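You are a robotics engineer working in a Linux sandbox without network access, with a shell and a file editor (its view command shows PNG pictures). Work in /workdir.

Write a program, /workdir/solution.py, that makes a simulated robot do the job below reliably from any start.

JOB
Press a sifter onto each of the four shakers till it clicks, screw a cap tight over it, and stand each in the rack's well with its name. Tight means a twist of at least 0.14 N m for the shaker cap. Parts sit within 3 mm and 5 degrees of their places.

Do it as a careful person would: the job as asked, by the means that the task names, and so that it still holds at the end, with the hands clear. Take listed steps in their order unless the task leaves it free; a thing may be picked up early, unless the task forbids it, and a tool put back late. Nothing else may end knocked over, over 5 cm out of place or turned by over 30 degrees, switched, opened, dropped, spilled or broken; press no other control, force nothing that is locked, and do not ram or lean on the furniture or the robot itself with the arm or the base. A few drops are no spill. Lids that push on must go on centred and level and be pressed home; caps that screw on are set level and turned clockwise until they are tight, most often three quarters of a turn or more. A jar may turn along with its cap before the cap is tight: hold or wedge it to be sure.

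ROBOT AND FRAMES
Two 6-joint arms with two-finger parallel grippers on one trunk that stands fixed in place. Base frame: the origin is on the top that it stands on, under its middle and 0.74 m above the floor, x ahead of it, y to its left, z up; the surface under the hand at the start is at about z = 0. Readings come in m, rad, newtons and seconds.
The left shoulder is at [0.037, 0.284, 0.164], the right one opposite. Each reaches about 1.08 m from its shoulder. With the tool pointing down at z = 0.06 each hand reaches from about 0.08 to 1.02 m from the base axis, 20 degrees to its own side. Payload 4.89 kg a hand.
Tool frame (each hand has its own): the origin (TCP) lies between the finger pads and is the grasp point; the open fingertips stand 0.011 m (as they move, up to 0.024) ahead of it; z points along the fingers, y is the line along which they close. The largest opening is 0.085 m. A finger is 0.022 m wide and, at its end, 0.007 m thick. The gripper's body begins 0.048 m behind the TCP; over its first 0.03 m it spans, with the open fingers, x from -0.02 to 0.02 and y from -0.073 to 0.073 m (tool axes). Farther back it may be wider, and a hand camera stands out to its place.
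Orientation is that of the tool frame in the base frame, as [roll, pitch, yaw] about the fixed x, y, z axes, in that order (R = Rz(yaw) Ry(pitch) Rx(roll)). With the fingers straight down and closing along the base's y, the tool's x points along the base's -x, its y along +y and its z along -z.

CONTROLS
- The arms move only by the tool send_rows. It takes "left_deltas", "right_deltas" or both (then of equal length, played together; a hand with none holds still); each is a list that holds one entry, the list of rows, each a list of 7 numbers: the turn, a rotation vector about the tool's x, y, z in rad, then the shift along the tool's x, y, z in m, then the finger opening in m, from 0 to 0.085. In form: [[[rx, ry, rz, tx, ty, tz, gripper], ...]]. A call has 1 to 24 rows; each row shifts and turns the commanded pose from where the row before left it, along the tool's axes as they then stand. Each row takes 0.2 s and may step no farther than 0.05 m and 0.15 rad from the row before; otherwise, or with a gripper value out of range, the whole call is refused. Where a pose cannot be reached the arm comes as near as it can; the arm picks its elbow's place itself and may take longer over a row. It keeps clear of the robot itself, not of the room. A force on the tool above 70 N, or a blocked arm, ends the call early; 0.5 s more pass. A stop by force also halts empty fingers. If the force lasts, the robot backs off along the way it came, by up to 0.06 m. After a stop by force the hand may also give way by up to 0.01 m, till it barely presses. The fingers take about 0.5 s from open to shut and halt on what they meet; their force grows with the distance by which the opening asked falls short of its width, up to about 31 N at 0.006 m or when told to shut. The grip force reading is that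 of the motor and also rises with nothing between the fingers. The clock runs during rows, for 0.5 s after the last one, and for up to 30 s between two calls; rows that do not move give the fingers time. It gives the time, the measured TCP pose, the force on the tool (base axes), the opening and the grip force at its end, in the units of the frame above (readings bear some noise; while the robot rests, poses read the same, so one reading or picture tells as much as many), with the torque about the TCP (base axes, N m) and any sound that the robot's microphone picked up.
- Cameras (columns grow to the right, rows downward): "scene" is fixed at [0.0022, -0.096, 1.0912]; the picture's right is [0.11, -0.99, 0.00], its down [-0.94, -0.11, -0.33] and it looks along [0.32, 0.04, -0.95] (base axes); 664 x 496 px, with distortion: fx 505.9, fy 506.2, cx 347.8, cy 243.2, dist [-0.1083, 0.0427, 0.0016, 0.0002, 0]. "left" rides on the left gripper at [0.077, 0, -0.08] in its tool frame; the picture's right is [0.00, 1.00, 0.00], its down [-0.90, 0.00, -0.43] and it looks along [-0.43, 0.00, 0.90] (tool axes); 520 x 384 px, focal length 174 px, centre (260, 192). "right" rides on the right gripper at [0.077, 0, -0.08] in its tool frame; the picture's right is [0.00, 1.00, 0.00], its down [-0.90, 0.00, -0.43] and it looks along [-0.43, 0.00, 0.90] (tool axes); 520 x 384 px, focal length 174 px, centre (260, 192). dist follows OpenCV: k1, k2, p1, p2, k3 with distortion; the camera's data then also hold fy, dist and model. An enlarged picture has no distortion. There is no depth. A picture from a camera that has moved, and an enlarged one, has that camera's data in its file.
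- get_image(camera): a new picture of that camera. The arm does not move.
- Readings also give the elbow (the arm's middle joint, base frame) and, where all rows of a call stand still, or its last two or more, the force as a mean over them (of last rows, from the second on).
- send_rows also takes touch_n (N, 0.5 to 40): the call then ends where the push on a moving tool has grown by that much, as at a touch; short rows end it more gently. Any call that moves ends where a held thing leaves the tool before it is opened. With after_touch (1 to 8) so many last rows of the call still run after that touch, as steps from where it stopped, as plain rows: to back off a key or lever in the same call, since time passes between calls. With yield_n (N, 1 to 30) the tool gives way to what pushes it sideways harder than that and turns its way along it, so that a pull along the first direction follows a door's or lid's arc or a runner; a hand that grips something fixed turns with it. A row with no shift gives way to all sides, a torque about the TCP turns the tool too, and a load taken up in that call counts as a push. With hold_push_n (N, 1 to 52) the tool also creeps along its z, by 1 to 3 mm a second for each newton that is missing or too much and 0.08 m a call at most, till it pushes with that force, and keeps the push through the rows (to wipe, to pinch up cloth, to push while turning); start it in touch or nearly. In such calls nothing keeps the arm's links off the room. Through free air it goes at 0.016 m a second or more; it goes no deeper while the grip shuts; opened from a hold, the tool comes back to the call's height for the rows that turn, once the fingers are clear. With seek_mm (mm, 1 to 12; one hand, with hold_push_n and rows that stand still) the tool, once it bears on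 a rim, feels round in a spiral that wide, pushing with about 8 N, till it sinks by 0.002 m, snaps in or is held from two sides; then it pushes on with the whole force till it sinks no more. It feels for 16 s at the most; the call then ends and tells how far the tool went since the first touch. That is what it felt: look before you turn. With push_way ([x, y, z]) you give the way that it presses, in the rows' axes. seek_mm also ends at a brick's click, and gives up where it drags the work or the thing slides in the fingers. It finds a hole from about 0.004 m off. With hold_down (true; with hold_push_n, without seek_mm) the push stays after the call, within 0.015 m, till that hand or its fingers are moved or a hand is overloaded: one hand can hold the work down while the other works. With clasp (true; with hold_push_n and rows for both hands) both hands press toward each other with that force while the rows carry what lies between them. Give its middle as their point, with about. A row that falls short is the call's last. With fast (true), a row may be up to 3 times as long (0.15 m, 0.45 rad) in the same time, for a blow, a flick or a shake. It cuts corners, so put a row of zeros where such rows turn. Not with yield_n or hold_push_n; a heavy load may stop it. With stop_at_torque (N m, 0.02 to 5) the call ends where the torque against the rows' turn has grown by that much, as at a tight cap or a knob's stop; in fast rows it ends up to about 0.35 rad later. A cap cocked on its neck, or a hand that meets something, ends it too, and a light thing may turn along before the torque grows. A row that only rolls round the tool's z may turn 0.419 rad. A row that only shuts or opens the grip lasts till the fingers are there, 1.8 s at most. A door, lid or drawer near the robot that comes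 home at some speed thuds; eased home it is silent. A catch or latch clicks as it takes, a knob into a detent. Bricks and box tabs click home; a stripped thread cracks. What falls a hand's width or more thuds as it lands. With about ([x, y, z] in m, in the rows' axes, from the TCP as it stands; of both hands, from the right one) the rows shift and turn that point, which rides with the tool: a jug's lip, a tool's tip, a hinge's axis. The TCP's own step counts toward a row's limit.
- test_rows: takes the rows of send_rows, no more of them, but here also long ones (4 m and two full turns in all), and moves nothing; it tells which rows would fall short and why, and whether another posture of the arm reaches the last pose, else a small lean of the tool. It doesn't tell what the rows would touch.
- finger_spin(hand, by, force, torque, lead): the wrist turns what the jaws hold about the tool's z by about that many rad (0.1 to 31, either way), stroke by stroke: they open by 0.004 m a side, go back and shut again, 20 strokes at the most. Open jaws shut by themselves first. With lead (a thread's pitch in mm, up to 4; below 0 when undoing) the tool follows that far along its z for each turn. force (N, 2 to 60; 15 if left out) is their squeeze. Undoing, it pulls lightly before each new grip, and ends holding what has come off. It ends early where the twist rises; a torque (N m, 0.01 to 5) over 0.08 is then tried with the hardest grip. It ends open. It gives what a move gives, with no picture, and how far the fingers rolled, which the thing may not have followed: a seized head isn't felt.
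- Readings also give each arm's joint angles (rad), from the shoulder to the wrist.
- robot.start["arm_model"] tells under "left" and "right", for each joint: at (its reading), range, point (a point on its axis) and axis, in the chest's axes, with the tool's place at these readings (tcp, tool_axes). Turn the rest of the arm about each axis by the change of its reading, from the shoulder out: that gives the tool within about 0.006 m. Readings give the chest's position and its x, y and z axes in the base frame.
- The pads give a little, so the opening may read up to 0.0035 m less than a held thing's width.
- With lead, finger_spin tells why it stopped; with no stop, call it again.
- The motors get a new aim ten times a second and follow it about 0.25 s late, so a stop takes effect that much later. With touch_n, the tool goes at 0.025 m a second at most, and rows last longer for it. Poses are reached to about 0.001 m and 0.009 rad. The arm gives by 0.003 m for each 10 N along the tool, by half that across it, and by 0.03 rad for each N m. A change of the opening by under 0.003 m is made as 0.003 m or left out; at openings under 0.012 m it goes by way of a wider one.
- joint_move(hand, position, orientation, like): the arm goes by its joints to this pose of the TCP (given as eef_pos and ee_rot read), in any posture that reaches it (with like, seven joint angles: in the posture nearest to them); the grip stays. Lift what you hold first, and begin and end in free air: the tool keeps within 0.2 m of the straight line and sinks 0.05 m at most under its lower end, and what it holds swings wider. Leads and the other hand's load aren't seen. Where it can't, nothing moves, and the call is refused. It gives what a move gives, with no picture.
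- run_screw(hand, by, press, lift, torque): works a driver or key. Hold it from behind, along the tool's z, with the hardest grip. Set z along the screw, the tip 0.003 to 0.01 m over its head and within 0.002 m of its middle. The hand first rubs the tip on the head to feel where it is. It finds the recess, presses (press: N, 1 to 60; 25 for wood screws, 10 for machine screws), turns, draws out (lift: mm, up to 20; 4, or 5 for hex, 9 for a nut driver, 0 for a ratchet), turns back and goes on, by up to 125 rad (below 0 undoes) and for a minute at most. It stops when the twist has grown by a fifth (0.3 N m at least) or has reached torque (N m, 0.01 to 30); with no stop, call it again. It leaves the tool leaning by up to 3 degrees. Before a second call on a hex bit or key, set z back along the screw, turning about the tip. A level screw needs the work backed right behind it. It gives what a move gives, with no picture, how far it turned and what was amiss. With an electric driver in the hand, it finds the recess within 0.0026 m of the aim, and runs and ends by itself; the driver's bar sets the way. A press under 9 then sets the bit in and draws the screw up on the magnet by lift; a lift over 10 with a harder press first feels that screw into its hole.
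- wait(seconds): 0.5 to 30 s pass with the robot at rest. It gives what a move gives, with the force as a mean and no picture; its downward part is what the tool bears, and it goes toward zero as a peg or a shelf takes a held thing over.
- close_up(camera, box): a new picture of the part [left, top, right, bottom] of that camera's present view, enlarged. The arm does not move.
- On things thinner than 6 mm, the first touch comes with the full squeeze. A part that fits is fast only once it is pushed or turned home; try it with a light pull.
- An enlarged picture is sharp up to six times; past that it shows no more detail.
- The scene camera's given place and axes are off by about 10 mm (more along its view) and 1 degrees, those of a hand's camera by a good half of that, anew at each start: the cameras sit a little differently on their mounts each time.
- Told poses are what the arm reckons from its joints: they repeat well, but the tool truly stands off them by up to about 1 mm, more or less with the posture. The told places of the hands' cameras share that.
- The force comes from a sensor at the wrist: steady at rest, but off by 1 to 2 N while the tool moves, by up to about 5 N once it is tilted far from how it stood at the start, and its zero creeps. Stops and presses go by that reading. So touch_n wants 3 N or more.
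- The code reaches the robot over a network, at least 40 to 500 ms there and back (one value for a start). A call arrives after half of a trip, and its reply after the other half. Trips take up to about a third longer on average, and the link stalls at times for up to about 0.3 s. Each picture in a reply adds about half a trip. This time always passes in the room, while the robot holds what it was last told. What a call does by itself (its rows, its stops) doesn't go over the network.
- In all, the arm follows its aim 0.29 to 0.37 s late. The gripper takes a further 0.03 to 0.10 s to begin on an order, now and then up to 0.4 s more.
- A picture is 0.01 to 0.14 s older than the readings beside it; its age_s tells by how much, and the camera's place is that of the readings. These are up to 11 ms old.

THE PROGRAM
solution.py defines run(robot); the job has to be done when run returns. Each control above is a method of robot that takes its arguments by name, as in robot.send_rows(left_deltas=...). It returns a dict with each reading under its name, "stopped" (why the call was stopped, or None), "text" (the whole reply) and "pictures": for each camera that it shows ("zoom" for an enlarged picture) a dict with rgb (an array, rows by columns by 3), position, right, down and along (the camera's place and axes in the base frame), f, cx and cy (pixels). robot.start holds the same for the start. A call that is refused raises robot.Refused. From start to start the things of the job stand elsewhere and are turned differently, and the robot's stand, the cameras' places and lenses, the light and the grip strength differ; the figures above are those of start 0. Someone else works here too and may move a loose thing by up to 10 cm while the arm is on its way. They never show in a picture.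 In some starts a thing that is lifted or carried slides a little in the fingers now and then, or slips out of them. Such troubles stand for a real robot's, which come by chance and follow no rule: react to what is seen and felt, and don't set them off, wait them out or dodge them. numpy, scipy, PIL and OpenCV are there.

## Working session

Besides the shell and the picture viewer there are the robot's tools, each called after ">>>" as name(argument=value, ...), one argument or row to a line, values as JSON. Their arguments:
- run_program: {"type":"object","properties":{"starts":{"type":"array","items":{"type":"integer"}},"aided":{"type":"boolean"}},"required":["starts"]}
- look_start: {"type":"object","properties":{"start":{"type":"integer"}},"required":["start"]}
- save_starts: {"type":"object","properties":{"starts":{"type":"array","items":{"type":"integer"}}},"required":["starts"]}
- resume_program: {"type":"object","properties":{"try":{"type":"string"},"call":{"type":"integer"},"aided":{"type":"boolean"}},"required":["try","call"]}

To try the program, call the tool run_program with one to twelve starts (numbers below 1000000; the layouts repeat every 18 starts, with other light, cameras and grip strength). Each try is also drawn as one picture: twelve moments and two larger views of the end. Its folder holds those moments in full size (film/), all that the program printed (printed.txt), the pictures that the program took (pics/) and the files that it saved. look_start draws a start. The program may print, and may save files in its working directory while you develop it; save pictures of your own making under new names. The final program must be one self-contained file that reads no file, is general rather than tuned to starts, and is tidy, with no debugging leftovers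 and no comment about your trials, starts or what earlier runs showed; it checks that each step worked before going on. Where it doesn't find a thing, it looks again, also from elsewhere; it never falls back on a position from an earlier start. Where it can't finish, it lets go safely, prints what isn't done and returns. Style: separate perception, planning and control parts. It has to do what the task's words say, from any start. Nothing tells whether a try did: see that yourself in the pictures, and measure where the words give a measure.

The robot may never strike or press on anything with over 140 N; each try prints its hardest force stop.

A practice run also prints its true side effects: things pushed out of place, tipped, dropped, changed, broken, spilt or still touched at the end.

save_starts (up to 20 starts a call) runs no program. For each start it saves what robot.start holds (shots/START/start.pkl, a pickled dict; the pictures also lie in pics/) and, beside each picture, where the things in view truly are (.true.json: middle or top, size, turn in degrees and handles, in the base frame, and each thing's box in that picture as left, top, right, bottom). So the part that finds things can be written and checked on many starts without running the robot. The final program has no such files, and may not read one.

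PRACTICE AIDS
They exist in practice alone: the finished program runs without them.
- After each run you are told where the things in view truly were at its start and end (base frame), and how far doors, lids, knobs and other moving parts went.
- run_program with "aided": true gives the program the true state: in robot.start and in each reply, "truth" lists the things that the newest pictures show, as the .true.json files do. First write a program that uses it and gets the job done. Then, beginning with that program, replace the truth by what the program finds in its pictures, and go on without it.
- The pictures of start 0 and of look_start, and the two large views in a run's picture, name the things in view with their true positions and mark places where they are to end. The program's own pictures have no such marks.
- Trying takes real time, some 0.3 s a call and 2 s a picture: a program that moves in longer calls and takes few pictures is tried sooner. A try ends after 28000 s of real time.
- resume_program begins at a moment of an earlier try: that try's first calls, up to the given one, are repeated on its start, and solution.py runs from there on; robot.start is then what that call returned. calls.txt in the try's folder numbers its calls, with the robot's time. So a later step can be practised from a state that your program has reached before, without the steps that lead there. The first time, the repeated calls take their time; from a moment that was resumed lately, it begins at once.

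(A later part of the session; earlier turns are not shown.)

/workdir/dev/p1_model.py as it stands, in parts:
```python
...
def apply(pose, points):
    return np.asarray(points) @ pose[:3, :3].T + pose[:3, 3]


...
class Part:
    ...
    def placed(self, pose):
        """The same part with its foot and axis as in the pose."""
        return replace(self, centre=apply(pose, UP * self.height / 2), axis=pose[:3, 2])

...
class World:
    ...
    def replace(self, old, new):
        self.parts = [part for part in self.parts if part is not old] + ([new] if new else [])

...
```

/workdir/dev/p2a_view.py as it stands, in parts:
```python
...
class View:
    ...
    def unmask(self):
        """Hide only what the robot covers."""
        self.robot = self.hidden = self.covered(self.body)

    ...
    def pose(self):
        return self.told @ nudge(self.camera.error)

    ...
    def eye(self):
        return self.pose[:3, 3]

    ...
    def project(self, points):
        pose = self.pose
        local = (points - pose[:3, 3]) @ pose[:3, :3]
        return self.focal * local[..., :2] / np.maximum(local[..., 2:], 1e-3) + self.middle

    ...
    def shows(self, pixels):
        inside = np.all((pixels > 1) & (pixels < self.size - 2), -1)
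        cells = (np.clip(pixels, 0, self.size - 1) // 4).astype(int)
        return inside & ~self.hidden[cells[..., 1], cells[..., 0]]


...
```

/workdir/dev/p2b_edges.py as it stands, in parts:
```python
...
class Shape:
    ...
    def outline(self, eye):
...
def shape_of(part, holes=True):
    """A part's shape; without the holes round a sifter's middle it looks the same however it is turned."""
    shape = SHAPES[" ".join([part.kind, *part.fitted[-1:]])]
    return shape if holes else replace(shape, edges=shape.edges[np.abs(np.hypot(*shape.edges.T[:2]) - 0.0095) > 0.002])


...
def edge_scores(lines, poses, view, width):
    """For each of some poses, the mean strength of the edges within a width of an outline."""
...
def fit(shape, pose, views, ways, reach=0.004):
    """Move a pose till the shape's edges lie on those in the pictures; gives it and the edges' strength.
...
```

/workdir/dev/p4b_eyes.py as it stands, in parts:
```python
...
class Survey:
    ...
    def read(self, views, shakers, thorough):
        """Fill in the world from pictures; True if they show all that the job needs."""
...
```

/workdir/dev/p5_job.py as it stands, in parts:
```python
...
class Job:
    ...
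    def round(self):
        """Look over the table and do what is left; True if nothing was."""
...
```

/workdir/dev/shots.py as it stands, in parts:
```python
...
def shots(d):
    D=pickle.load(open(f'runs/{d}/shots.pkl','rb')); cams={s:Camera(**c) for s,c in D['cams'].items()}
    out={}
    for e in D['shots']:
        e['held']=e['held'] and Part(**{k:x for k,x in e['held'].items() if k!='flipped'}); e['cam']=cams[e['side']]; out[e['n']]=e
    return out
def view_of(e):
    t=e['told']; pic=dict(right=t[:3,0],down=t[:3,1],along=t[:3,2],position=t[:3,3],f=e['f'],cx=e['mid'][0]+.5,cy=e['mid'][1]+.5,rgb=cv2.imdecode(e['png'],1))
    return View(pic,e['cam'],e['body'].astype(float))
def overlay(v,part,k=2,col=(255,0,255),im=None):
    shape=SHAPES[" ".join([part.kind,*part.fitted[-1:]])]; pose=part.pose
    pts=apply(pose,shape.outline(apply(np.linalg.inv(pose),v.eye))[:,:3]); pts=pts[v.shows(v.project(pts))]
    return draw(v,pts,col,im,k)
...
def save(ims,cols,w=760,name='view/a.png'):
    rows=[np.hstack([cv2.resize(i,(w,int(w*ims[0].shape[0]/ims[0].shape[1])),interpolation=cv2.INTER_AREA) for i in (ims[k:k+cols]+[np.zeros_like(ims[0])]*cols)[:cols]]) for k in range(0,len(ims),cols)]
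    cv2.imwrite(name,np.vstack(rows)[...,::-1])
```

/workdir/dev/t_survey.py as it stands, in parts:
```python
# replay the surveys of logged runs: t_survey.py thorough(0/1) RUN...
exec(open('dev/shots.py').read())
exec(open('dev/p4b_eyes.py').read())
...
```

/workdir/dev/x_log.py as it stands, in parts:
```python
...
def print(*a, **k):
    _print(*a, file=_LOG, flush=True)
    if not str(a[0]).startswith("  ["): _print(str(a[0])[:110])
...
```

>>> run_program(
  starts=[94,95,96,97,98,99,100,101,102,103,104,105],
  aided=false,
)

```text
start 94: the program ran to its end; ended at 1191 s after 615 calls; force stops 0; side effects: none; picture: runs/029_start94/film.png
truly, at the start (base frame, m): shaker rack middle [0.322, 0.001, 0.014], turned -93.0 degrees; salt shaker middle [0.229, -0.386, 0.05], turned -174.0 degrees; pepper shaker middle [0.223, 0.302, 0.05], turned 80.0 degrees; garlic shaker middle [0.299, -0.235, 0.05], turned -100.0 degrees; cayenne shaker middle [0.462, 0.182, 0.04], turned -127.0 degrees; sifter middle [0.46, -0.396, 0.015], turned -69.0 degrees; shaker cap middle [0.506, -0.387, 0.018], turned 68.0 degrees; sifter middle [0.214, 0.381, 0.011], turned 99.0 degrees; shaker cap middle [0.163, 0.125, 0.012], turned 172.0 degrees; sifter middle [0.234, -0.202, 0.015], turned 82.0 degrees; shaker cap middle [0.441, -0.011, 0.012], turned 135.0 degrees; sifter middle [0.533, 0.334, 0.014], turned 26.0 degrees; shaker cap middle [0.534, 0.386, 0.022], turned 138.0 degrees; leaflet middle [0.605, 0.04, 0.133], turned -90.0 degrees; green board middle [0.339, -0.286, 0.005], turned -86.0 degrees; green board middle [0.382, 0.367, 0.005], turned -108.0 degrees
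truly, at the end (base frame, m): shaker rack middle [0.322, 0.001, 0.014], turned -93.0 degrees; salt shaker middle [0.336, 0.096, 0.048], turned -153.0 degrees; pepper shaker middle [0.333, 0.032, 0.048], turned -44.0 degrees; garlic shaker middle [0.331, -0.032, 0.048], turned -130.0 degrees; cayenne shaker middle [0.327, -0.095, 0.048], turned 139.0 degrees; shaker cap middle [0.331, -0.032, 0.082], turned -123.0 degrees; shaker cap middle [0.333, 0.032, 0.082], turned -74.0 degrees; shaker cap middle [0.327, -0.095, 0.082], turned -164.0 degrees; sifter middle [0.331, -0.032, 0.085], turned -69.0 degrees; shaker cap middle [0.336, 0.096, 0.082], turned -115.0 degrees; green board middle [0.382, 0.367, 0.005], turned -108.0 degrees; green board middle [0.339, -0.286, 0.005], turned -86.0 degrees
Looking again: the right camera's pictures of the rack do not agree.
The pepper shaker's cap is tight: it took 0.20 N m or more.
Looking again: the cap is not where it was.
The salt shaker's cap is tight: it took 0.20 N m or more.
The garlic shaker's cap is tight: it took 0.20 N m or more.
The cayenne shaker's cap is tight: it took 0.20 N m or more.
Done: all four shakers have their sifters, are capped tight and stand in their wells.

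start 95: the program ran to its end; ended at 1246 s after 636 calls; force stops 0; side effects: none; picture: runs/029_start95/film.png
truly, at the start (base frame, m): shaker rack middle [0.382, 0.144, 0.014], turned -112.0 degrees; salt shaker middle [0.148, -0.183, 0.022], turned 112.0 degrees; garlic shaker middle [0.439, -0.05, 0.05], turned -124.0 degrees; cayenne shaker middle [0.367, 0.592, 0.05], turned 80.0 degrees; sifter middle [0.556, -0.223, 0.014], turned 93.0 degrees; shaker cap middle [0.178, -0.062, 0.012], turned 6.0 degrees; sifter middle [0.243, 0.021, 0.005], turned 24.0 degrees; shaker cap middle [0.242, 0.185, 0.012], turned -66.0 degrees; sifter middle [0.312, -0.366, 0.012], turned -146.0 degrees; shaker cap middle [0.304, -0.283, 0.022], turned 162.0 degrees; shaker cap middle [0.211, 0.323, 0.012], turned 83.0 degrees; leaflet middle [0.605, 0.14, 0.133], turned -90.0 degrees; green board middle [0.34, 0.471, 0.005], turned -101.0 degrees; green board middle [0.377, -0.193, 0.005], turned -67.0 degrees
truly, at the end (base frame, m): shaker rack middle [0.382, 0.144, 0.014], turned -112.0 degrees; salt shaker middle [0.426, 0.229, 0.048], turned -27.0 degrees; pepper shaker middle [0.403, 0.17, 0.048], turned 164.0 degrees; garlic shaker middle [0.378, 0.11, 0.048], turned 179.0 degrees; cayenne shaker middle [0.355, 0.05, 0.048], turned -119.0 degrees; shaker cap middle [0.355, 0.05, 0.082], turned 97.0 degrees; shaker cap middle [0.403, 0.17, 0.082], turned 52.0 degrees; shaker cap middle [0.378, 0.11, 0.082], turned -115.0 degrees; shaker cap middle [0.426, 0.229, 0.082], turned -108.0 degrees; green board middle [0.34, 0.471, 0.005], turned -101.0 degrees; leaflet middle [0.605, 0.14, 0.133], turned -90.0 degrees; green board middle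 [0.377, -0.193, 0.005], turned -67.0 degrees
The cayenne shaker's cap is tight: it took 0.20 N m or more.
The garlic shaker's cap is tight: it took 0.20 N m or more.
The pepper shaker's cap is tight: it took 0.20 N m or more.
The salt shaker's cap is tight: it took 0.20 N m or more.
Done: all four shakers have their sifters, are capped tight and stand in their wells.

start 96: the program ran to its end; ended at 1234 s after 618 calls; force stops 0; side effects: none; picture: runs/029_start96/film.png
truly, at the start (base frame, m): shaker rack middle [0.35, 0.04, 0.014], turned -90.0 degrees; salt shaker middle [0.366, -0.449, 0.022], turned -170.0 degrees; pepper shaker middle [0.561, 0.346, 0.022], turned -97.0 degrees; garlic shaker middle [0.2, -0.079, 0.04], turned 68.0 degrees; cayenne shaker middle [0.138, 0.286, 0.022], turned 85.0 degrees; sifter middle [0.24, -0.193, 0.015], turned -143.0 degrees; shaker cap middle [0.42, -0.232, 0.022], turned -176.0 degrees; sifter middle [0.478, 0.517, 0.005], turned -112.0 degrees; shaker cap middle [0.222, 0.473, 0.018], turned -137.0 degrees; sifter middle [0.286, -0.4, 0.015], turned 33.0 degrees; shaker cap middle [0.337, -0.179, 0.022], turned 100.0 degrees; sifter middle [0.243, 0.295, 0.015], turned -89.0 degrees; shaker cap middle [0.479, 0.452, 0.022], turned -96.0 degrees; leaflet middle [0.605, 0.04, 0.133], turned -90.0 degrees; green board middle [0.35, -0.262, 0.005], turned -79.0 degrees; green board middle [0.355, 0.342, 0.005], turned -97.0 degrees
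truly, at the end (base frame, m): shaker rack middle [0.35, 0.04, 0.014], turned -90.0 degrees; salt shaker middle [0.361, 0.136, 0.048], turned -11.0 degrees; pepper shaker middle [0.36, 0.072, 0.048], turned -136.0 degrees; garlic shaker middle [0.36, 0.007, 0.048], turned 1.0 degrees; cayenne shaker middle [0.36, -0.056, 0.048], turned 58.0 degrees; shaker cap middle [0.361, 0.136, 0.082], turned -60.0 degrees; sifter middle [0.361, 0.136, 0.085], turned 86.0 degrees; shaker cap middle [0.36, -0.056, 0.082], turned 32.0 degrees; shaker cap middle [0.36, 0.007, 0.082], turned -148.0 degrees; shaker cap middle [0.36, 0.072, 0.082], turned -40.0 degrees; green board middle [0.355, 0.342, 0.005], turned -97.0 degrees; green board middle [0.35, -0.262, 0.005], turned -79.0 degrees
The garlic shaker's cap is tight: it took 0.20 N m or more.
The salt shaker's cap is tight: it took 0.20 N m or more.
The pepper shaker's cap is tight: it took 0.20 N m or more.
The cayenne shaker's cap is tight: it took 0.20 N m or more.
Done: all four shakers have their sifters, are capped tight and stand in their wells.

start 97: the program ran to its end; ended at 1894 s after 1007 calls; force stops 0; side effects: none; picture: runs/029_start97/film.png
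truly, at the start (base frame, m): shaker rack middle [0.352, 0.022, 0.014], turned -86.0 degrees; salt shaker middle [0.51, -0.295, 0.05], turned 1.0 degrees; pepper shaker middle [0.525, 0.404, 0.05], turned 120.0 degrees; garlic shaker middle [0.538, -0.259, 0.04], turned -99.0 degrees; cayenne shaker middle [0.449, 0.098, 0.04], turned -166.0 degrees; sifter middle [0.456, -0.135, 0.015], turned -136.0 degrees; shaker cap middle [0.29, -0.373, 0.022], turned -20.0 degrees; shaker cap middle [0.253, 0.052, 0.012], turned 162.0 degrees; sifter middle [0.444, -0.243, 0.015], turned -102.0 degrees; shaker cap middle [0.242, -0.039, 0.012], turned 41.0 degrees; sifter middle [0.408, 0.504, 0.005], turned 85.0 degrees; shaker cap middle [0.229, 0.324, 0.022], turned 55.0 degrees; leaflet middle [0.609, 0.008, 0.133], turned -88.0 degrees; green board middle [0.358, -0.273, 0.005], turned -83.0 degrees; green board middle [0.369, 0.338, 0.005], turned -103.0 degrees
truly, at the end (base frame, m): shaker rack middle [0.352, 0.022, 0.014], turned -86.0 degrees; salt shaker middle [0.356, 0.118, 0.048], turned -10.0 degrees; pepper shaker middle [0.359, 0.054, 0.048], turned -43.0 degrees; garlic shaker middle [0.363, -0.009, 0.048], turned -95.0 degrees; cayenne shaker middle [0.367, -0.073, 0.048], turned 107.0 degrees; sifter middle [0.363, -0.009, 0.085], turned -148.0 degrees; shaker cap middle [0.359, 0.054, 0.082], turned 135.0 degrees; shaker cap middle [0.367, -0.073, 0.082], turned -90.0 degrees; sifter middle [0.356, 0.118, 0.085], turned -152.0 degrees; shaker cap middle [0.356, 0.118, 0.082], turned 136.0 degrees; sifter middle [0.367, -0.073, 0.085], turned -60.0 degrees; shaker cap middle [0.363, -0.009, 0.082], turned 165.0 degrees; green board middle [0.369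, 0.338, 0.005], turned -103.0 degrees; green board middle [0.358, -0.273, 0.005], turned -83.0 degrees
The cayenne shaker's cap is tight: it took 0.20 N m or more.
Looking again: the sifter does not sit well in the fingers.
The salt shaker's cap is tight: it took 0.20 N m or more.
Looking again: the pepper shaker did not meet the table.
Looking again: the pepper shaker did not meet the table.
Looking again: the pepper shaker did not meet the table.
Looking again: the pepper shaker did not meet the table.
Looking again: the pepper shaker did not meet the table.
Looking again: the pepper shaker did not meet the table.
Looking again: the pepper shaker did not meet the table.
The garlic shaker's cap is tight: it took 0.20 N m or more.
The pepper shaker's cap is tight: it took 0.20 N m or more.
Done: all four shakers have their sifters, are capped tight and stand in their wells.

start 98: the program ran to its end; ended at 1057 s after 538 calls; force stops 0; side effects: none; picture: runs/029_start98/film.png
truly, at the start (base frame, m): shaker rack middle [0.374, 0.048, 0.014], turned -84.0 degrees; salt shaker middle [0.398, -0.313, 0.05], turned -15.0 degrees; pepper shaker middle [0.434, 0.331, 0.05], turned 16.0 degrees; garlic shaker middle [0.163, -0.19, 0.05], turned -150.0 degrees; cayenne shaker middle [0.182, 0.258, 0.05], turned 77.0 degrees; sifter middle [0.269, -0.416, 0.015], turned 20.0 degrees; shaker cap middle [0.379, -0.208, 0.022], turned 4.0 degrees; sifter middle [0.225, 0.099, 0.005], turned 66.0 degrees; sifter middle [0.333, -0.396, 0.015], turned -158.0 degrees; shaker cap middle [0.262, 0.004, 0.012], turned 19.0 degrees; sifter middle [0.51, 0.423, 0.012], turned -157.0 degrees; shaker cap middle [0.385, 0.461, 0.022], turned -46.0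 degrees; leaflet middle [0.614, 0.022, 0.133], turned -89.0 degrees; green board middle [0.339, -0.27, 0.005], turned -75.0 degrees; green board middle [0.342, 0.358, 0.005], turned -98.0 degrees
truly, at the end (base frame, m): shaker rack middle [0.373, 0.048, 0.014], turned -84.0 degrees; salt shaker middle [0.372, 0.144, 0.048], turned 8.0 degrees; pepper shaker middle [0.379, 0.08, 0.048], turned -115.0 degrees; garlic shaker middle [0.386, 0.018, 0.048], turned 172.0 degrees; cayenne shaker middle [0.391, -0.046, 0.048], turned -28.0 degrees; shaker cap middle [0.379, 0.08, 0.082], turned 128.0 degrees; shaker cap middle [0.386, 0.018, 0.082], turned -157.0 degrees; shaker cap middle [0.372, 0.144, 0.082], turned 125.0 degrees; sifter middle [0.372, 0.144, 0.085], turned 103.0 degrees; shaker cap middle [0.391, -0.046, 0.082], turned -10.0 degrees; green board middle [0.342, 0.358, 0.005], turned -98.0 degrees; green board middle [0.339, -0.27, 0.005], turned -75.0 degrees
The cayenne shaker's cap is tight: it took 0.20 N m or more.
The salt shaker's cap is tight: it took 0.20 N m or more.
The pepper shaker's cap is tight: it took 0.20 N m or more.
The garlic shaker's cap is tight: it took 0.20 N m or more.
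Done: all four shakers have their sifters, are capped tight and stand in their wells.

start 99: the program ran to its end; ended at 1083 s after 558 calls; force stops 0; side effects: none; picture: runs/029_start99/film.png
truly, at the start (base frame, m): shaker rack middle [0.37, -0.037, 0.014], turned -76.0 degrees; salt shaker middle [0.435, -0.288, 0.05], turned -114.0 degrees; pepper shaker middle [0.232, -0.113, 0.04], turned 139.0 degrees; garlic shaker middle [0.203, -0.451, 0.04], turned -9.0 degrees; cayenne shaker middle [0.463, 0.214, 0.05], turned -82.0 degrees; sifter middle [0.36, -0.47, 0.015], turned -84.0 degrees; shaker cap middle [0.249, -0.263, 0.012], turned 161.0 degrees; sifter middle [0.525, 0.32, 0.012], turned 85.0 degrees; shaker cap middle [0.427, 0.323, 0.022], turned 136.0 degrees; sifter middle [0.199, -0.35, 0.013], turned -85.0 degrees; shaker cap middle [0.545, -0.338, 0.012], turned 35.0 degrees; sifter middle [0.153, 0.147, 0.005], turned -30.0 degrees; shaker cap middle [0.266, 0.439, 0.017], turned -136.0 degrees; leaflet middle [0.604, -0.046, 0.133], turned -91.0 degrees; green board middle [0.372, -0.387, 0.005], turned -75.0 degrees; green board middle [0.356, 0.276, 0.005], turned -100.0 degrees
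truly, at the end (base frame, m): shaker rack middle [0.369, -0.038, 0.014], turned -76.0 degrees; salt shaker middle [0.356, 0.057, 0.048], turned -144.0 degrees; pepper shaker middle [0.371, -0.004, 0.048], turned 77.0 degrees; garlic shaker middle [0.386, -0.067, 0.048], turned 42.0 degrees; cayenne shaker middle [0.402, -0.128, 0.048], turned 132.0 degrees; sifter middle [0.356, 0.057, 0.085], turned -73.0 degrees; shaker cap middle [0.386, -0.067, 0.082], turned 107.0 degrees; sifter middle [0.402, -0.128, 0.085], turned -61.0 degrees; shaker cap middle [0.356, 0.057, 0.082], turned -168.0 degrees; shaker cap middle [0.371, -0.004, 0.082], turned 175.0 degrees; shaker cap middle [0.402, -0.128, 0.082], turned 47.0 degrees; green board middle [0.372, -0.388, 0.005], turned -75.0 degrees; green board middle [0.356, 0.276, 0.005], turned -100.0 degrees
The salt shaker's cap is tight: it took 0.20 N m or more.
The cayenne shaker's cap is tight: it took 0.20 N m or more.
The pepper shaker's cap is tight: it took 0.20 N m or more.
Looking again: the left arm did not arrive (stopped in row 12 (left hand): the force on the tool changed by as
The garlic shaker's cap is tight: it took 0.20 N m or more.
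Done: all four shakers have their sifters, are capped tight and stand in their wells.

start 100: the program ran to its end; ended at 1134 s after 543 calls; force stops 0; side effects: none; picture: runs/029_start100/film.png
truly, at the start (base frame, m): shaker rack middle [0.35, 0.09, 0.014], turned -90.0 degrees; salt shaker middle [0.496, -0.159, 0.05], turned 116.0 degrees; garlic shaker middle [0.375, -0.397, 0.022], turned -169.0 degrees; cayenne shaker middle [0.439, 0.471, 0.05], turned 92.0 degrees; sifter middle [0.242, -0.277, 0.015], turned -71.0 degrees; shaker cap middle [0.231, -0.013, 0.012], turned 40.0 degrees; sifter middle [0.412, 0.34, 0.015], turned -61.0 degrees; shaker cap middle [0.218, 0.146, 0.012], turned 171.0 degrees; sifter middle [0.064, -0.089, 0.005], turned 80.0 degrees; shaker cap middle [0.26, 0.061, 0.012], turned 2.0 degrees; shaker cap middle [0.201, 0.278, 0.022], turned 81.0 degrees; leaflet middle [0.605, 0.09, 0.133], turned -90.0 degrees; green board middle [0.369, -0.205, 0.005], turned -78.0 degrees; green board middle [0.333, 0.376, 0.005], turned -94.0 degrees
truly, at the end (base frame, m): shaker rack middle [0.35, 0.09, 0.014], turned -90.0 degrees; salt shaker middle [0.36, 0.185, 0.048], turned 100.0 degrees; pepper shaker middle [0.359, 0.122, 0.048], turned 121.0 degrees; garlic shaker middle [0.36, 0.057, 0.048], turned -52.0 degrees; cayenne shaker middle [0.36, -0.006, 0.048], turned -37.0 degrees; shaker cap middle [0.36, 0.185, 0.082], turned 150.0 degrees; sifter middle [0.36, -0.006, 0.085], turned -177.0 degrees; shaker cap middle [0.36, -0.006, 0.082], turned -62.0 degrees; shaker cap middle [0.36, 0.057, 0.082], turned 107.0 degrees; shaker cap middle [0.359, 0.122, 0.082], turned -178.0 degrees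; green board middle [0.333, 0.376, 0.005], turned -94.0 degrees; green board middle [0.369, -0.205, 0.005], turned -78.0 degrees; leaflet middle [0.605, 0.09, 0.133], turned -90.0 degrees
The cayenne shaker's cap is tight: it took 0.20 N m or more.
The salt shaker's cap is tight: it took 0.20 N m or more.
The garlic shaker's cap is tight: it took 0.20 N m or more.
The pepper shaker's cap is tight: it took 0.20 N m or more.
Done: all four shakers have their sifters, are capped tight and stand in their wells.

start 101: the program ran to its end; ended at 1362 s after 600 calls; force stops 0; side effects: none; picture: runs/029_start101/film.png
truly, at the start (base frame, m): shaker rack middle [0.35, 0.04, 0.014], turned -90.0 degrees; salt shaker middle [0.474, -0.29, 0.05], turned 161.0 degrees; pepper shaker middle [0.426, 0.254, 0.05], turned 23.0 degrees; garlic shaker middle [0.37, -0.158, 0.05], turned -121.0 degrees; cayenne shaker middle [0.227, 0.264, 0.05], turned -6.0 degrees; sifter middle [0.165, -0.064, 0.005], turned 22.0 degrees; sifter middle [0.519, 0.404, 0.013], turned -173.0 degrees; shaker cap middle [0.263, 0.001, 0.012], turned -75.0 degrees; sifter middle [0.258, -0.222, 0.015], turned -42.0 degrees; shaker cap middle [0.467, 0.09, 0.012], turned 178.0 degrees; sifter middle [0.155, 0.321, 0.005], turned 177.0 degrees; shaker cap middle [0.259, 0.457, 0.022], turned -130.0 degrees; leaflet middle [0.605, 0.04, 0.133], turned -90.0 degrees; green board middle [0.347, 0.341, 0.005], turned -101.0 degrees
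truly, at the end (base frame, m): shaker rack middle [0.35, 0.04, 0.014], turned -90.0 degrees; salt shaker middle [0.359, 0.136, 0.048], turned 174.0 degrees; pepper shaker middle [0.359, 0.073, 0.048], turned -94.0 degrees; garlic shaker middle [0.359, 0.008, 0.048], turned -131.0 degrees; cayenne shaker middle [0.359, -0.056, 0.048], turned -146.0 degrees; shaker cap middle [0.359, 0.073, 0.082], turned 20.0 degrees; sifter middle [0.359, 0.073, 0.085], turned 48.0 degrees; shaker cap middle [0.359, -0.056, 0.082], turned 43.0 degrees; shaker cap middle [0.359, 0.008, 0.082], turned -63.0 degrees; shaker cap middle [0.359, 0.136, 0.082], turned -52.0 degrees; green board middle [0.347, 0.341, 0.005], turned -101.0 degrees; green board middle [0.327, -0.281, 0.005], turned -72.0 degrees
The cayenne shaker's cap is tight: it took 0.20 N m or more.
The garlic shaker's cap is tight: it took 0.20 N m or more.
The pepper shaker's cap is tight: it took 0.20 N m or more.
Looking again: the sifter does not sit well in the fingers.
The salt shaker's cap is tight: it took 0.20 N m or more.
Done: all four shakers have their sifters, are capped tight and stand in their wells.

start 102: the program ran to its end; ended at 1182 s after 513 calls; force stops 0; side effects: none; picture: runs/029_start102/film.png
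truly, at the start (base frame, m): shaker rack middle [0.345, -0.011, 0.014], turned -89.0 degrees; salt shaker middle [0.385, -0.486, 0.04], turned -87.0 degrees; pepper shaker middle [0.243, 0.089, 0.04], turned -83.0 degrees; garlic shaker middle [0.474, -0.246, 0.05], turned 19.0 degrees; cayenne shaker middle [0.482, 0.383, 0.05], turned 48.0 degrees; sifter middle [0.279, -0.486, 0.012], turned 79.0 degrees; shaker cap middle [0.551, -0.357, 0.022], turned -135.0 degrees; sifter middle [0.3, 0.199, 0.015], turned 14.0 degrees; shaker cap middle [0.264, 0.382, 0.022], turned 77.0 degrees; sifter middle [0.187, -0.088, 0.005], turned 11.0 degrees; shaker cap middle [0.236, -0.258, 0.022], turned -12.0 degrees; sifter middle [0.147, 0.102, 0.005], turned -171.0 degrees; shaker cap middle [0.549, 0.246, 0.012], turned -75.0 degrees; leaflet middle [0.62, -0.012, 0.133], turned -90.0 degrees; green board middle [0.384, -0.328, 0.005], turned -70.0 degrees; green board middle [0.373, 0.293, 0.005], turned -103.0 degrees
truly, at the end (base frame, m): shaker rack middle [0.345, -0.011, 0.014], turned -89.0 degrees; salt shaker middle [0.354, 0.084, 0.048], turned -50.0 degrees; pepper shaker middle [0.354, 0.021, 0.048], turned -172.0 degrees; garlic shaker middle [0.355, -0.043, 0.048], turned 14.0 degrees; cayenne shaker middle [0.356, -0.108, 0.048], turned -99.0 degrees; shaker cap middle [0.354, 0.084, 0.082], turned 19.0 degrees; shaker cap middle [0.356, -0.108, 0.082], turned 133.0 degrees; shaker cap middle [0.354, 0.021, 0.082], turned -136.0 degrees; shaker cap middle [0.355, -0.043, 0.082], turned 85.0 degrees; green board middle [0.384, -0.328, 0.005], turned -70.0 degrees; green board middle [0.382, 0.292, 0.005], turned -102.0 degrees
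The salt shaker's cap is tight: it took 0.20 N m or more.
The cayenne shaker's cap is tight: it took 0.20 N m or more.
The garlic shaker's cap is tight: it took 0.20 N m or more.
The pepper shaker's cap is tight: it took 0.20 N m or more.
Done: all four shakers have their sifters, are capped tight and stand in their wells.

start 103: the program ran to its end; ended at 1182 s after 626 calls; force stops 0; side effects: none; picture: runs/029_start103/film.png
truly, at the start (base frame, m): shaker rack middle [0.259, 0.074, 0.014], turned -79.0 degrees; salt shaker middle [0.238, -0.427, 0.022], turned 177.0 degrees; pepper shaker middle [0.389, 0.164, 0.04], turned 153.0 degrees; garlic shaker middle [0.271, -0.148, 0.05], turned 15.0 degrees; cayenne shaker middle [0.502, 0.422, 0.04], turned 140.0 degrees; shaker cap middle [0.374, -0.195, 0.022], turned 166.0 degrees; sifter middle [0.074, 0.296, 0.005], turned 166.0 degrees; shaker cap middle [0.403, 0.302, 0.022], turned -159.0 degrees; sifter middle [0.366, -0.333, 0.015], turned -58.0 degrees; shaker cap middle [0.403, 0.032, 0.012], turned -37.0 degrees; sifter middle [0.235, 0.564, 0.012], turned -177.0 degrees; shaker cap middle [0.218, 0.378, 0.022], turned -16.0 degrees; leaflet middle [0.564, 0.118, 0.133], turned -92.0 degrees; green board middle [0.292, -0.245, 0.005], turned -94.0 degrees; green board middle [0.32, 0.414, 0.005], turned -99.0 degrees
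truly, at the end (base frame, m): shaker rack middle [0.259, 0.074, 0.014], turned -79.0 degrees; salt shaker middle [0.252, 0.17, 0.048], turned -5.0 degrees; pepper shaker middle [0.263, 0.107, 0.048], turned 15.0 degrees; garlic shaker middle [0.275, 0.044, 0.048], turned -81.0 degrees; cayenne shaker middle [0.287, -0.019, 0.048], turned 38.0 degrees; shaker cap middle [0.275, 0.044, 0.082], turned -81.0 degrees; shaker cap middle [0.263, 0.107, 0.082], turned -132.0 degrees; shaker cap middle [0.287, -0.019, 0.082], turned 108.0 degrees; shaker cap middle [0.252, 0.17, 0.082], turned 107.0 degrees; green board middle [0.32, 0.414, 0.005], turned -99.0 degrees; leaflet middle [0.564, 0.118, 0.133], turned -92.0 degrees; green board middle [0.292, -0.245, 0.005], turned -94.0 degrees
The garlic shaker's cap is tight: it took 0.20 N m or more.
Looking again: the left hand missed the sifter.
The pepper shaker's cap is tight: it took 0.20 N m or more.
The cayenne shaker's cap is tight: it took 0.20 N m or more.
The salt shaker's cap is tight: it took 0.20 N m or more.
Done: all four shakers have their sifters, are capped tight and stand in their wells.

start 104: the program ran to its end; ended at 1443 s after 637 calls; force stops 0; side effects: none; picture: runs/029_start104/film.png
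truly, at the start (base frame, m): shaker rack middle [0.327, 0.024, 0.014], turned -87.0 degrees; salt shaker middle [0.526, -0.356, 0.05], turned -32.0 degrees; pepper shaker middle [0.47, 0.56, 0.022], turned 3.0 degrees; garlic shaker middle [0.369, -0.47, 0.022], turned 8.0 degrees; cayenne shaker middle [0.202, 0.32, 0.05], turned -6.0 degrees; sifter middle [0.446, -0.152, 0.015], turned 154.0 degrees; shaker cap middle [0.185, -0.199, 0.018], turned 46.0 degrees; shaker cap middle [0.252, 0.399, 0.022], turned -47.0 degrees; sifter middle [0.145, 0.171, 0.005], turned 76.0 degrees; shaker cap middle [0.206, -0.356, 0.017], turned 38.0 degrees; sifter middle [0.276, 0.206, 0.005], turned 18.0 degrees; shaker cap middle [0.284, 0.525, 0.012], turned -94.0 degrees; leaflet middle [0.615, 0.042, 0.133], turned -91.0 degrees; green board middle [0.34, 0.373, 0.005], turned -91.0 degrees; green board middle [0.364, -0.28, 0.005], turned -82.0 degrees
truly, at the end (base frame, m): shaker rack middle [0.327, 0.024, 0.014], turned -87.0 degrees; salt shaker middle [0.332, 0.12, 0.048], turned -37.0 degrees; pepper shaker middle [0.335, 0.055, 0.048], turned 28.0 degrees; garlic shaker middle [0.338, -0.007, 0.048], turned 53.0 degrees; cayenne shaker middle [0.342, -0.072, 0.048], turned -147.0 degrees; sifter middle [0.338, -0.007, 0.085], turned 86.0 degrees; shaker cap middle [0.332, 0.12, 0.082], turned 131.0 degrees; shaker cap middle [0.342, -0.072, 0.082], turned 18.0 degrees; shaker cap middle [0.335, 0.055, 0.082], turned 124.0 degrees; sifter middle [0.332, 0.12, 0.085], turned -78.0 degrees; shaker cap middle [0.338, -0.007, 0.082], turned -114.0 degrees; green board middle [0.34, 0.373, 0.005], turned -91.0 degrees; green board middle [0.364, -0.28, 0.005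], turned -82.0 degrees
The cayenne shaker's cap is tight: it took 0.20 N m or more.
The salt shaker's cap is tight: it took 0.20 N m or more.
The garlic shaker's cap is tight: it took 0.20 N m or more.
The pepper shaker's cap is tight: it took 0.20 N m or more.
Done: all four shakers have their sifters, are capped tight and stand in their wells.

start 105: the program ran to its end; ended at 1148 s after 502 calls; force stops 0; side effects: none; picture: runs/029_start105/film.png
truly, at the start (base frame, m): shaker rack middle [0.337, 0.046, 0.014], turned -93.0 degrees; salt shaker middle [0.198, -0.344, 0.05], turned 134.0 degrees; pepper shaker middle [0.445, 0.1, 0.04], turned 165.0 degrees; garlic shaker middle [0.278, -0.311, 0.05], turned 110.0 degrees; cayenne shaker middle [0.326, 0.524, 0.05], turned -76.0 degrees; sifter middle [0.136, -0.049, 0.005], turned 45.0 degrees; shaker cap middle [0.32, -0.164, 0.022], turned -20.0 degrees; sifter middle [0.429, 0.494, 0.013], turned -83.0 degrees; shaker cap middle [0.233, 0.332, 0.022], turned 105.0 degrees; sifter middle [0.451, -0.115, 0.015], turned -170.0 degrees; shaker cap middle [0.477, -0.308, 0.022], turned 15.0 degrees; sifter middle [0.431, 0.254, 0.015], turned 55.0 degrees; shaker cap middle [0.359, 0.434, 0.022], turned -5.0 degrees; leaflet middle [0.617, 0.036, 0.133], turned -90.0 degrees; green board middle [0.367, 0.378, 0.005], turned -112.0 degrees; green board middle [0.337, -0.245, 0.005], turned -84.0 degrees
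truly, at the end (base frame, m): shaker rack middle [0.337, 0.046, 0.014], turned -93.0 degrees; salt shaker middle [0.351, 0.141, 0.048], turned 161.0 degrees; pepper shaker middle [0.348, 0.077, 0.048], turned 92.0 degrees; garlic shaker middle [0.345, 0.013, 0.048], turned 105.0 degrees; cayenne shaker middle [0.341, -0.05, 0.048], turned 107.0 degrees; shaker cap middle [0.345, 0.013, 0.082], turned -101.0 degrees; sifter middle [0.348, 0.077, 0.085], turned 42.0 degrees; shaker cap middle [0.348, 0.077, 0.082], turned -146.0 degrees; sifter middle [0.341, -0.05, 0.085], turned 146.0 degrees; shaker cap middle [0.341, -0.05, 0.082], turned 161.0 degrees; sifter middle [0.351, 0.141, 0.085], turned -25.0 degrees; shaker cap middle [0.351, 0.141, 0.082], turned 31.0 degrees; green board middle [0.367, 0.378, 0.005], turned -112.0 degrees; green board middle [0.337, -0.245, 0.005], turned -84.0 degrees
The salt shaker's cap is tight: it took 0.20 N m or more.
The garlic shaker's cap is tight: it took 0.20 N m or more.
The cayenne shaker's cap is tight: it took 0.20 N m or more.
The pepper shaker's cap is tight: it took 0.20 N m or more.
Done: all four shakers have their sifters, are capped tight and stand in their wells.
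```

```bash
cd /workdir; grep -n -B14 -A12 -m1 "did not meet" runs/029_start97/log.txt | cut -c1-210; echo ...; grep -A3 "did not meet" runs/029_start97/log.txt | tail -3 | cut -c1-200;  grep -B3 "did not meet" runs/029_start97/log.txt | grep -v "^--\|Looking\|survey" | cut -c1-170 | tail -12
```

```text
98-The salt shaker's cap is tight: it took 0.20 N m or more.
99-  [327 t626] == stand_in_well right
100-  [329 t627] rack [351.1, 20.8] []
101-  [330 t627] held salt shaker s0.62 at [-2.0, 0.7, 48.5] moved [-2.1, 0.7, -0.0] lean [1.1, 0.0] 
102-  [331 t631] bring [355.0, 117.3, 31.0] left [-0.1, -0.3, 0.6] calls 1 tilt 0.2 W [[0.1, 0.7, -2.2], [-0.07, 0.02, 0.01]]
103-  [332 t633] touch True salt shaker foot [354.7, 117.0, 24.5] F [-0.4, 0.7, -2.5]
104-  [339 t640] held salt shaker s0.65 at [-1.9, 0.5, 48.6] moved [0.1, -0.1, 0.0] lean [1.1, 0.0] 
105-  [340 t643] bring [354.6, 118.3, 31.0] left [-0.1, -0.0, -0.1] calls 1 tilt 0.3 W [[-0.5, 0.4, -2.9], [-0.04, -0.06, -0.01]]
106-  [342 t649] touch True salt shaker foot [355.1, 117.7, 7.6] F [-0.6, 0.8, -2.2]
107-  [344 t652] == assemble pepper shaker
108-  [347 t661] sees pepper shaker s0.49 [526.2, 403.9, 50.0] shift 1.1 
109-  [352 t672] seize left pepper shaker gap 0.044 gf 24.6 lean 0.00
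110-  [355 t678] held pepper shaker s0.36 at [0.4, -0.3, 27.8] moved [-0.1, -0.3, 12.8] lean [0.4, -0.0] 
111-  [358 t689] touch False pepper shaker foot [224.2, 0.0, -11.7] F [-0.9, 0.1, -1.0]
112:Looking again: the pepper shaker did not meet the table.
113-  [358 t689] == round
114-  [386 t715] survey True  16 boards 2 table 0.71 0.68 salW(0.355,0.118) cayW(0.368,-0.073) gar(0.538,-0.260) cap(0.229,0.323) cap(0.290,-0.373) sif(0.120,0.229) sif(0.456,-0.136) cpu 132
115-  [388 t728] held pepper shaker s0.38 at [0.9, -0.0, 27.9] moved [0.5, 0.3, 0.0] lean [0.8, 0.0] 
116-  [391 t739] touch False pepper shaker foot [179.3, -44.3, -11.2] F [-0.6, -0.6, -0.7]
117-Looking again: the pepper shaker did not meet the table.
118-  [391 t739] == round
119-  [417 t764] survey True  16 boards 2 table 0.71 0.68 salW(0.355,0.118) cayW(0.368,-0.073) gar(0.538,-0.260) cap(0.229,0.324) cap(0.290,-0.373) cap(0.704,0.318) cap(0.689,0.361) sif(0.120,0.229) sif(0.456,-
120-  [419 t776] held pepper shaker s0.37 at [-0.1, -0.2, 27.7] moved [-1.0, -0.2, -0.2] lean [0.6, -0.0] 
121-  [422 t787] touch False pepper shaker foot [179.7, 44.6, -11.2] F [-0.7, 0.0, -0.1]
122-Looking again: the pepper shaker did not meet the table.
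123-  [422 t787] == round
124-  [449 t812] survey True  16 boards 2 table 0.71 0.68 salW(0.355,0.118) cayW(0.368,-0.073) gar(0.538,-0.260) cap(0.229,0.324) cap(0.290,-0.373) cap(0.700,0.319) sif(0.120,0.229) sif(0.456,-0.136) cpu 153
...
  [667 t1262] == round
  [694 t1288] survey True  16 boards 2 table 0.71 0.68 salW(0.355,0.118) cayW(0.368,-0.073) gar(0.538,-0.260) cap(0.229,0.324) cap(0.290,-0.373) sif(0.120,0.229) sif(0.456,-0.136) cpu 307
  [724 t1338] survey True  30 boards 2 table 0.73 0.68 salW(0.355,0.118) cayW(0.368,-0.073) gar(0.538,-0.259) cap(0.229,0.324) cap(0.290,-0.373) sif(0.121,0.229) sif(0.456,-0.136) cpu 323
  [388 t728] held pepper shaker s0.38 at [0.9, -0.0, 27.9] moved [0.5, 0.3, 0.0] lean [0.8, 0.0] 
  [391 t739] touch False pepper shaker foot [179.3, -44.3, -11.2] F [-0.6, -0.6, -0.7]
  [419 t776] held pepper shaker s0.37 at [-0.1, -0.2, 27.7] moved [-1.0, -0.2, -0.2] lean [0.6, -0.0] 
  [422 t787] touch False pepper shaker foot [179.7, 44.6, -11.2] F [-0.7, 0.0, -0.1]
  [482 t899] held pepper shaker s0.38 at [-0.2, -0.3, 27.7] moved [-0.1, -0.1, -0.0] lean [0.7, -0.0] 
  [485 t910] touch False pepper shaker foot [240.4, -59.1, -11.4] F [-0.3, -0.5, -0.7]
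  [544 t1019] held pepper shaker s0.37 at [0.1, -0.3, 27.7] moved [0.3, 0.0, -0.0] lean [0.8, -0.0] 
  [547 t1030] touch False pepper shaker foot [240.1, 59.6, -11.8] F [-0.8, 0.1, -0.5]
  [605 t1135] held pepper shaker s0.39 at [-0.0, -0.3, 27.6] moved [-0.1, -0.1, -0.1] lean [0.7, -0.1] 
  [608 t1147] touch False pepper shaker foot [223.9, 1.0, -11.7] F [-0.1, -0.8, -0.3]
  [664 t1250] held pepper shaker s0.38 at [0.1, -0.3, 27.6] moved [0.1, 0.0, -0.0] lean [0.7, -0.1] 
  [667 t1262] touch False pepper shaker foot [254.0, -119.4, -12.2] F [-0.2, 0.2, 0.1]
```

```bash
cd /workdir; grep -n -B6 -A5 "did not arrive" runs/029_start99/log.txt | cut -c1-210; for s in 97 101; do grep -B6 -A5 "sit well" runs/029_start$s/log.txt | cut -c1-190; done; head -8 runs/029_start94/log.txt | cut -c1-150
```

```text
151-  [421 t840] touch True sifter foot [227.4, -0.1, 78.4] F [-0.1, -0.9, -0.4]
152-  [423 t844] touch True sifter foot [227.5, 0.1, 73.3] F [-0.1, 0.0, 0.8]
153-  [428 t849] ! heard: snap
154-  [430 t851] press True F [1.8, -1.0, 5.4] tcp 96.6
155-  [432 t854] == start_cap garlic
156-  [436 t867] sees cap s0.55 [249.1, -263.8, 11.5] shift 0.3 
157:Looking again: the left arm did not arrive (stopped in row 12 (left hand): the force on the tool changed by as much as was asked; the commanded pose now lies on the row's line, as far along as the tool got)
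158-  [438 t876] == round
159-  [467 t908] survey True  16 boards 2 table 0.72 0.58 salW(0.355,0.058) pepW(0.371,-0.004) cayW(0.403,-0.128) gar(0.226,-0.000) cap(0.249,-0.264) cpu 118
160-  [467 t908] == assemble garlic shaker
161-  [467 t908] == start_cap garlic
162-  [470 t924] sees cap s0.55 [249.1, -263.5, 11.5] shift 0.1 
  [199 t401] held sifter s0.33 at [-1.6, 0.0, 20.3] moved [-0.8, 0.0, -0.0] lean [0.3, -0.0] 
  [201 t405] sees salt shaker s0.38 [194.8, 44.3, 40.0] shift 0.7 
  [202 t405] held sifter s0.35 at [-1.2, 0.4, 20.3] moved [0.4, 0.4, 0.0] lean [0.2, 0.0] 
  [207 t413] bring [194.8, 44.3, 83.0] left [0.6, -0.4, 0.8] calls 5 tilt 0.0 W [[0.2, 0.9, -0.5], [-0.1, 0.04, -0.02]]
  [208 t416] touch True sifter foot [195.2, 44.5, 78.3] F [-0.1, 0.8, 0.2]
  [215 t423] held sifter s0.23 at [-1.2, 0.5, 20.3] moved [-0.0, 0.1, -0.0] lean [0.3, 0.0] 
Looking again: the sifter does not sit well in the fingers.
  [215 t423] == round
  [242 t448] survey True  16 boards 2 table 0.71 0.68 cayW(0.368,-0.073) gar(0.538,-0.260) pep(0.526,0.405) sal(0.195,0.045) cap(0.242,-0.039) cap(0.229,0.324) cap(0.290,-0.373) sif(0.121,0.
  [244 t461] held sifter s0.47 at [-1.4, 0.3, 20.3] moved [-0.3, -0.1, -0.0] lean [0.3, 0.0] 
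  [247 t470] touch True sifter foot [150.2, -74.2, -0.1] F [-0.3, 0.6, 0.4]
  [249 t473] == assemble salt shaker
  [427 t1006] held sifter s0.50 at [6.7, -0.0, 21.1] moved [-0.7, -0.0, -0.1] lean [-26.4, 0.0] 
  [429 t1011] held sifter s0.35 at [7.4, 0.1, 21.2] moved [0.7, 0.1, 0.0] lean [-26.4, 0.0] 
  [432 t1022] touch True sifter foot [149.1, -60.5, 0.4] F [-0.7, -1.0, 0.9]
  [436 t1028] sees sifter s0.62 [149.7, -60.7, 5.0] shift 0.8 
  [442 t1042] seize left sifter gap 0.0379 gf 28.1 lean 0.01
  [444 t1044] held sifter s0.24 at [-0.3, 0.3, 19.6] moved [-0.2, 0.3, -0.0] lean [0.3, 0.0] 
Looking again: the sifter does not sit well in the fingers.
  [444 t1044] == round
  [470 t1080] survey True  16 boards 2 table 0.71 0.68 pepW(0.360,0.072) garW(0.359,0.008) cayW(0.359,-0.056) sal(0.225,-0.001) cap(0.259,0.457) cpu 119
  [472 t1091] held sifter s0.30 at [-0.6, 0.2, 19.6] moved [-0.5, 0.2, -0.0] lean [0.3, -0.0] 
  [475 t1102] touch True sifter foot [150.6, 60.7, -0.3] F [-0.8, -0.7, 0.1]
  [477 t1105] == assemble salt shaker
  [0 t0] == round
  [53 t88] cal [-0.4, -0.2, 8.1] [-0.24, 0.65, 0.08] misfit 0.3 13
  [53 t88] cal [-2.6, 9.2, 2.3] [3.4, -0.03, 0.02] misfit 2.1 13
Looking again: the right camera's pictures of the rack do not agree.
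  [53 t88] == round
  [101 t171] cal [-0.5, -0.5, 8.0] [-0.3, 0.65, 0.11] misfit 0.3 13
  [101 t171] cal [-2.6, -0.3, -20.9] [-0.46, -0.41, -0.12] misfit 0.3 13
  [101 t171] survey True  16 boards 2 table 0.73 0.68 pep(0.222,0.303) cay(0.462,0.182) gar(0.299,-0.235) sal(0.228,-0.387) cap(0.534,0.386) cap(0.441
```

```bash
cd /workdir; cat > /tmp/a.py <<'E'
exec(open('dev/shots.py').read())
ims=[]
S=shots('029_start97')
for n in (355,388):
    e=S[n]; v=view_of(e); v.unmask(); p=e['held']; T=e['tool']
    true=replace(p,centre=np.array([0.0004,-.0003,.015])); false=replace(p,centre=np.array([0.0004,-.0003,.0278]))
    for q in (true,false):
        sh=shape_of(q,holes=False); pose,s=fit(sh,T@q.pose,[v],np.kron(np.eye(2),T[:3,:3].T)[[0,2,1,3,4,5]]*np.array((0.002,0.002,0.0007,0.008,0.008,0.008))[:,None],.0012)
        lines=sh.outline(apply(np.linalg.inv(pose),v.eye))
        r=q.placed(np.linalg.inv(T)@pose)
        print(n,(r.centre*1000).round(1),round(s,2),edge_scores(lines,pose[None],v,.0004).round(3),v.shows(v.project(apply(pose,lines[:,:3]))).sum())
        ims.append(overlay(v,q.placed(pose)))
save(ims,2,700)
E
python3 /tmp/a.py; grep -E "^43[5-9] " runs/029_start99/moves.txt | cut -c1-260;  grep -E "^47[0-6] " runs/029_start99/moves.txt | cut -c1-260
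```

```text
355 [ 0.9 -0.2 14.7] 0.34 [0.276] 212
355 [ 0.4 -0.5 27.9] 0.36 [0.303] 242
388 [ 1.8 -0.  13.8] 0.38 [0.32] 147
388 [ 0.9 -0.  28. ] 0.38 [0.327] 238
435 866.7 left 5 sum [-0.0003, -0.0005, 0.6424, -0.0728, 0.1305, 0.0551] 0.059 {} -> [0.2496, -0.2637, 0.135] [-3.138, 0.002, -0.787] [0.0, 0.1, 1.3] [-0.01, 0.01, 0.0] 0.0596
437 870.5 left 1 sum [0.0, 0.0, 0.0, 0.0, 0.0, 0.0] 0.055999999999999994 {} -> [0.2496, -0.2635, 0.1347] [-3.138, 0.002, -0.785] [0.1, 0.2, 1.1] [-0.01, 0.02, -0.01] 0.0563
438 875.8 left 12 sum [-0.0036, 0.002, 0.0004, -0.0001, 0.0008, 0.1093] 0.055999999999999994 {'touch_n': 6.0} -> [0.2488, -0.2639, 0.0294] [3.135, 0.0, -0.785] [0.3, 0.7, 2.6] [-0.04, -0.02, 0.0] 0.0563
439 876.9 right 1 sum [0.0, 0.0, 0.0, 0.0, 0.0, 0.0] 0.06 {} -> [0.4489, -0.3799, 0.351] [3.141, 0.007, -3.141] [-0.4, -0.6, -1.0] [0.07, -0.06, 0.02] 0.0601
471 927.6 left 1 sum [0.0004, -0.003, 0.0014, -0.0014, -0.0001, 0.0027] 0.06 {} -> [0.2495, -0.2629, 0.1354] [3.138, -0.004, -0.782] [0.7, -0.3, 1.5] [0.05, 0.09, 0.0] 0.0605
472 928.7 left 1 sum [0.0, 0.0, 0.0, 0.0, 0.0, 0.0] 0.055999999999999994 {} -> [0.2494, -0.2629, 0.1354] [3.138, -0.004, -0.782] [0.9, -0.1, 1.7] [0.02, 0.11, 0.0] 0.0563
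473 933.8 left 13 sum [0.0036, -0.004, 0.0034, -0.0, 0.0005, 0.11] 0.055999999999999994 {'touch_n': 6.0} -> [0.2495, -0.2635, 0.0249] [-3.138, 0.0, -0.789] [0.6, -0.5, 1.2] [0.06, 0.07, 0.0] 0.0563
474 934.7 left 1 sum [-0.0036, -0.0, -0.0036, -0.0003, 0.0003, -0.0005] 0.055999999999999994 {} -> [0.2495, -0.2635, 0.0247] [-3.138, 0.0, -0.789] [0.5, -0.5, 1.4] [0.06, 0.06, 0.0] 0.0563
475 935.6 left 1 sum [-0.0036, -0.0, -0.0036, -0.0003, 0.0003, -0.0007] 0.055999999999999994 {} -> [0.2486, -0.263, 0.0255] [3.136, -0.003, -0.78] [0.7, -0.1, 1.6] [0.03, 0.1, -0.01] 0.0563
476 936.6 left 1 sum [0.0056, -0.003, 0.0054, 0.0007, 0.0001, 0.0001] 0.055999999999999994 {} -> [0.2491, -0.2642, 0.0259] [-3.141, 0.009, -0.789] [0.0, 0.5, 1.2] [0.05, -0.01, -0.02] 0.0563
```

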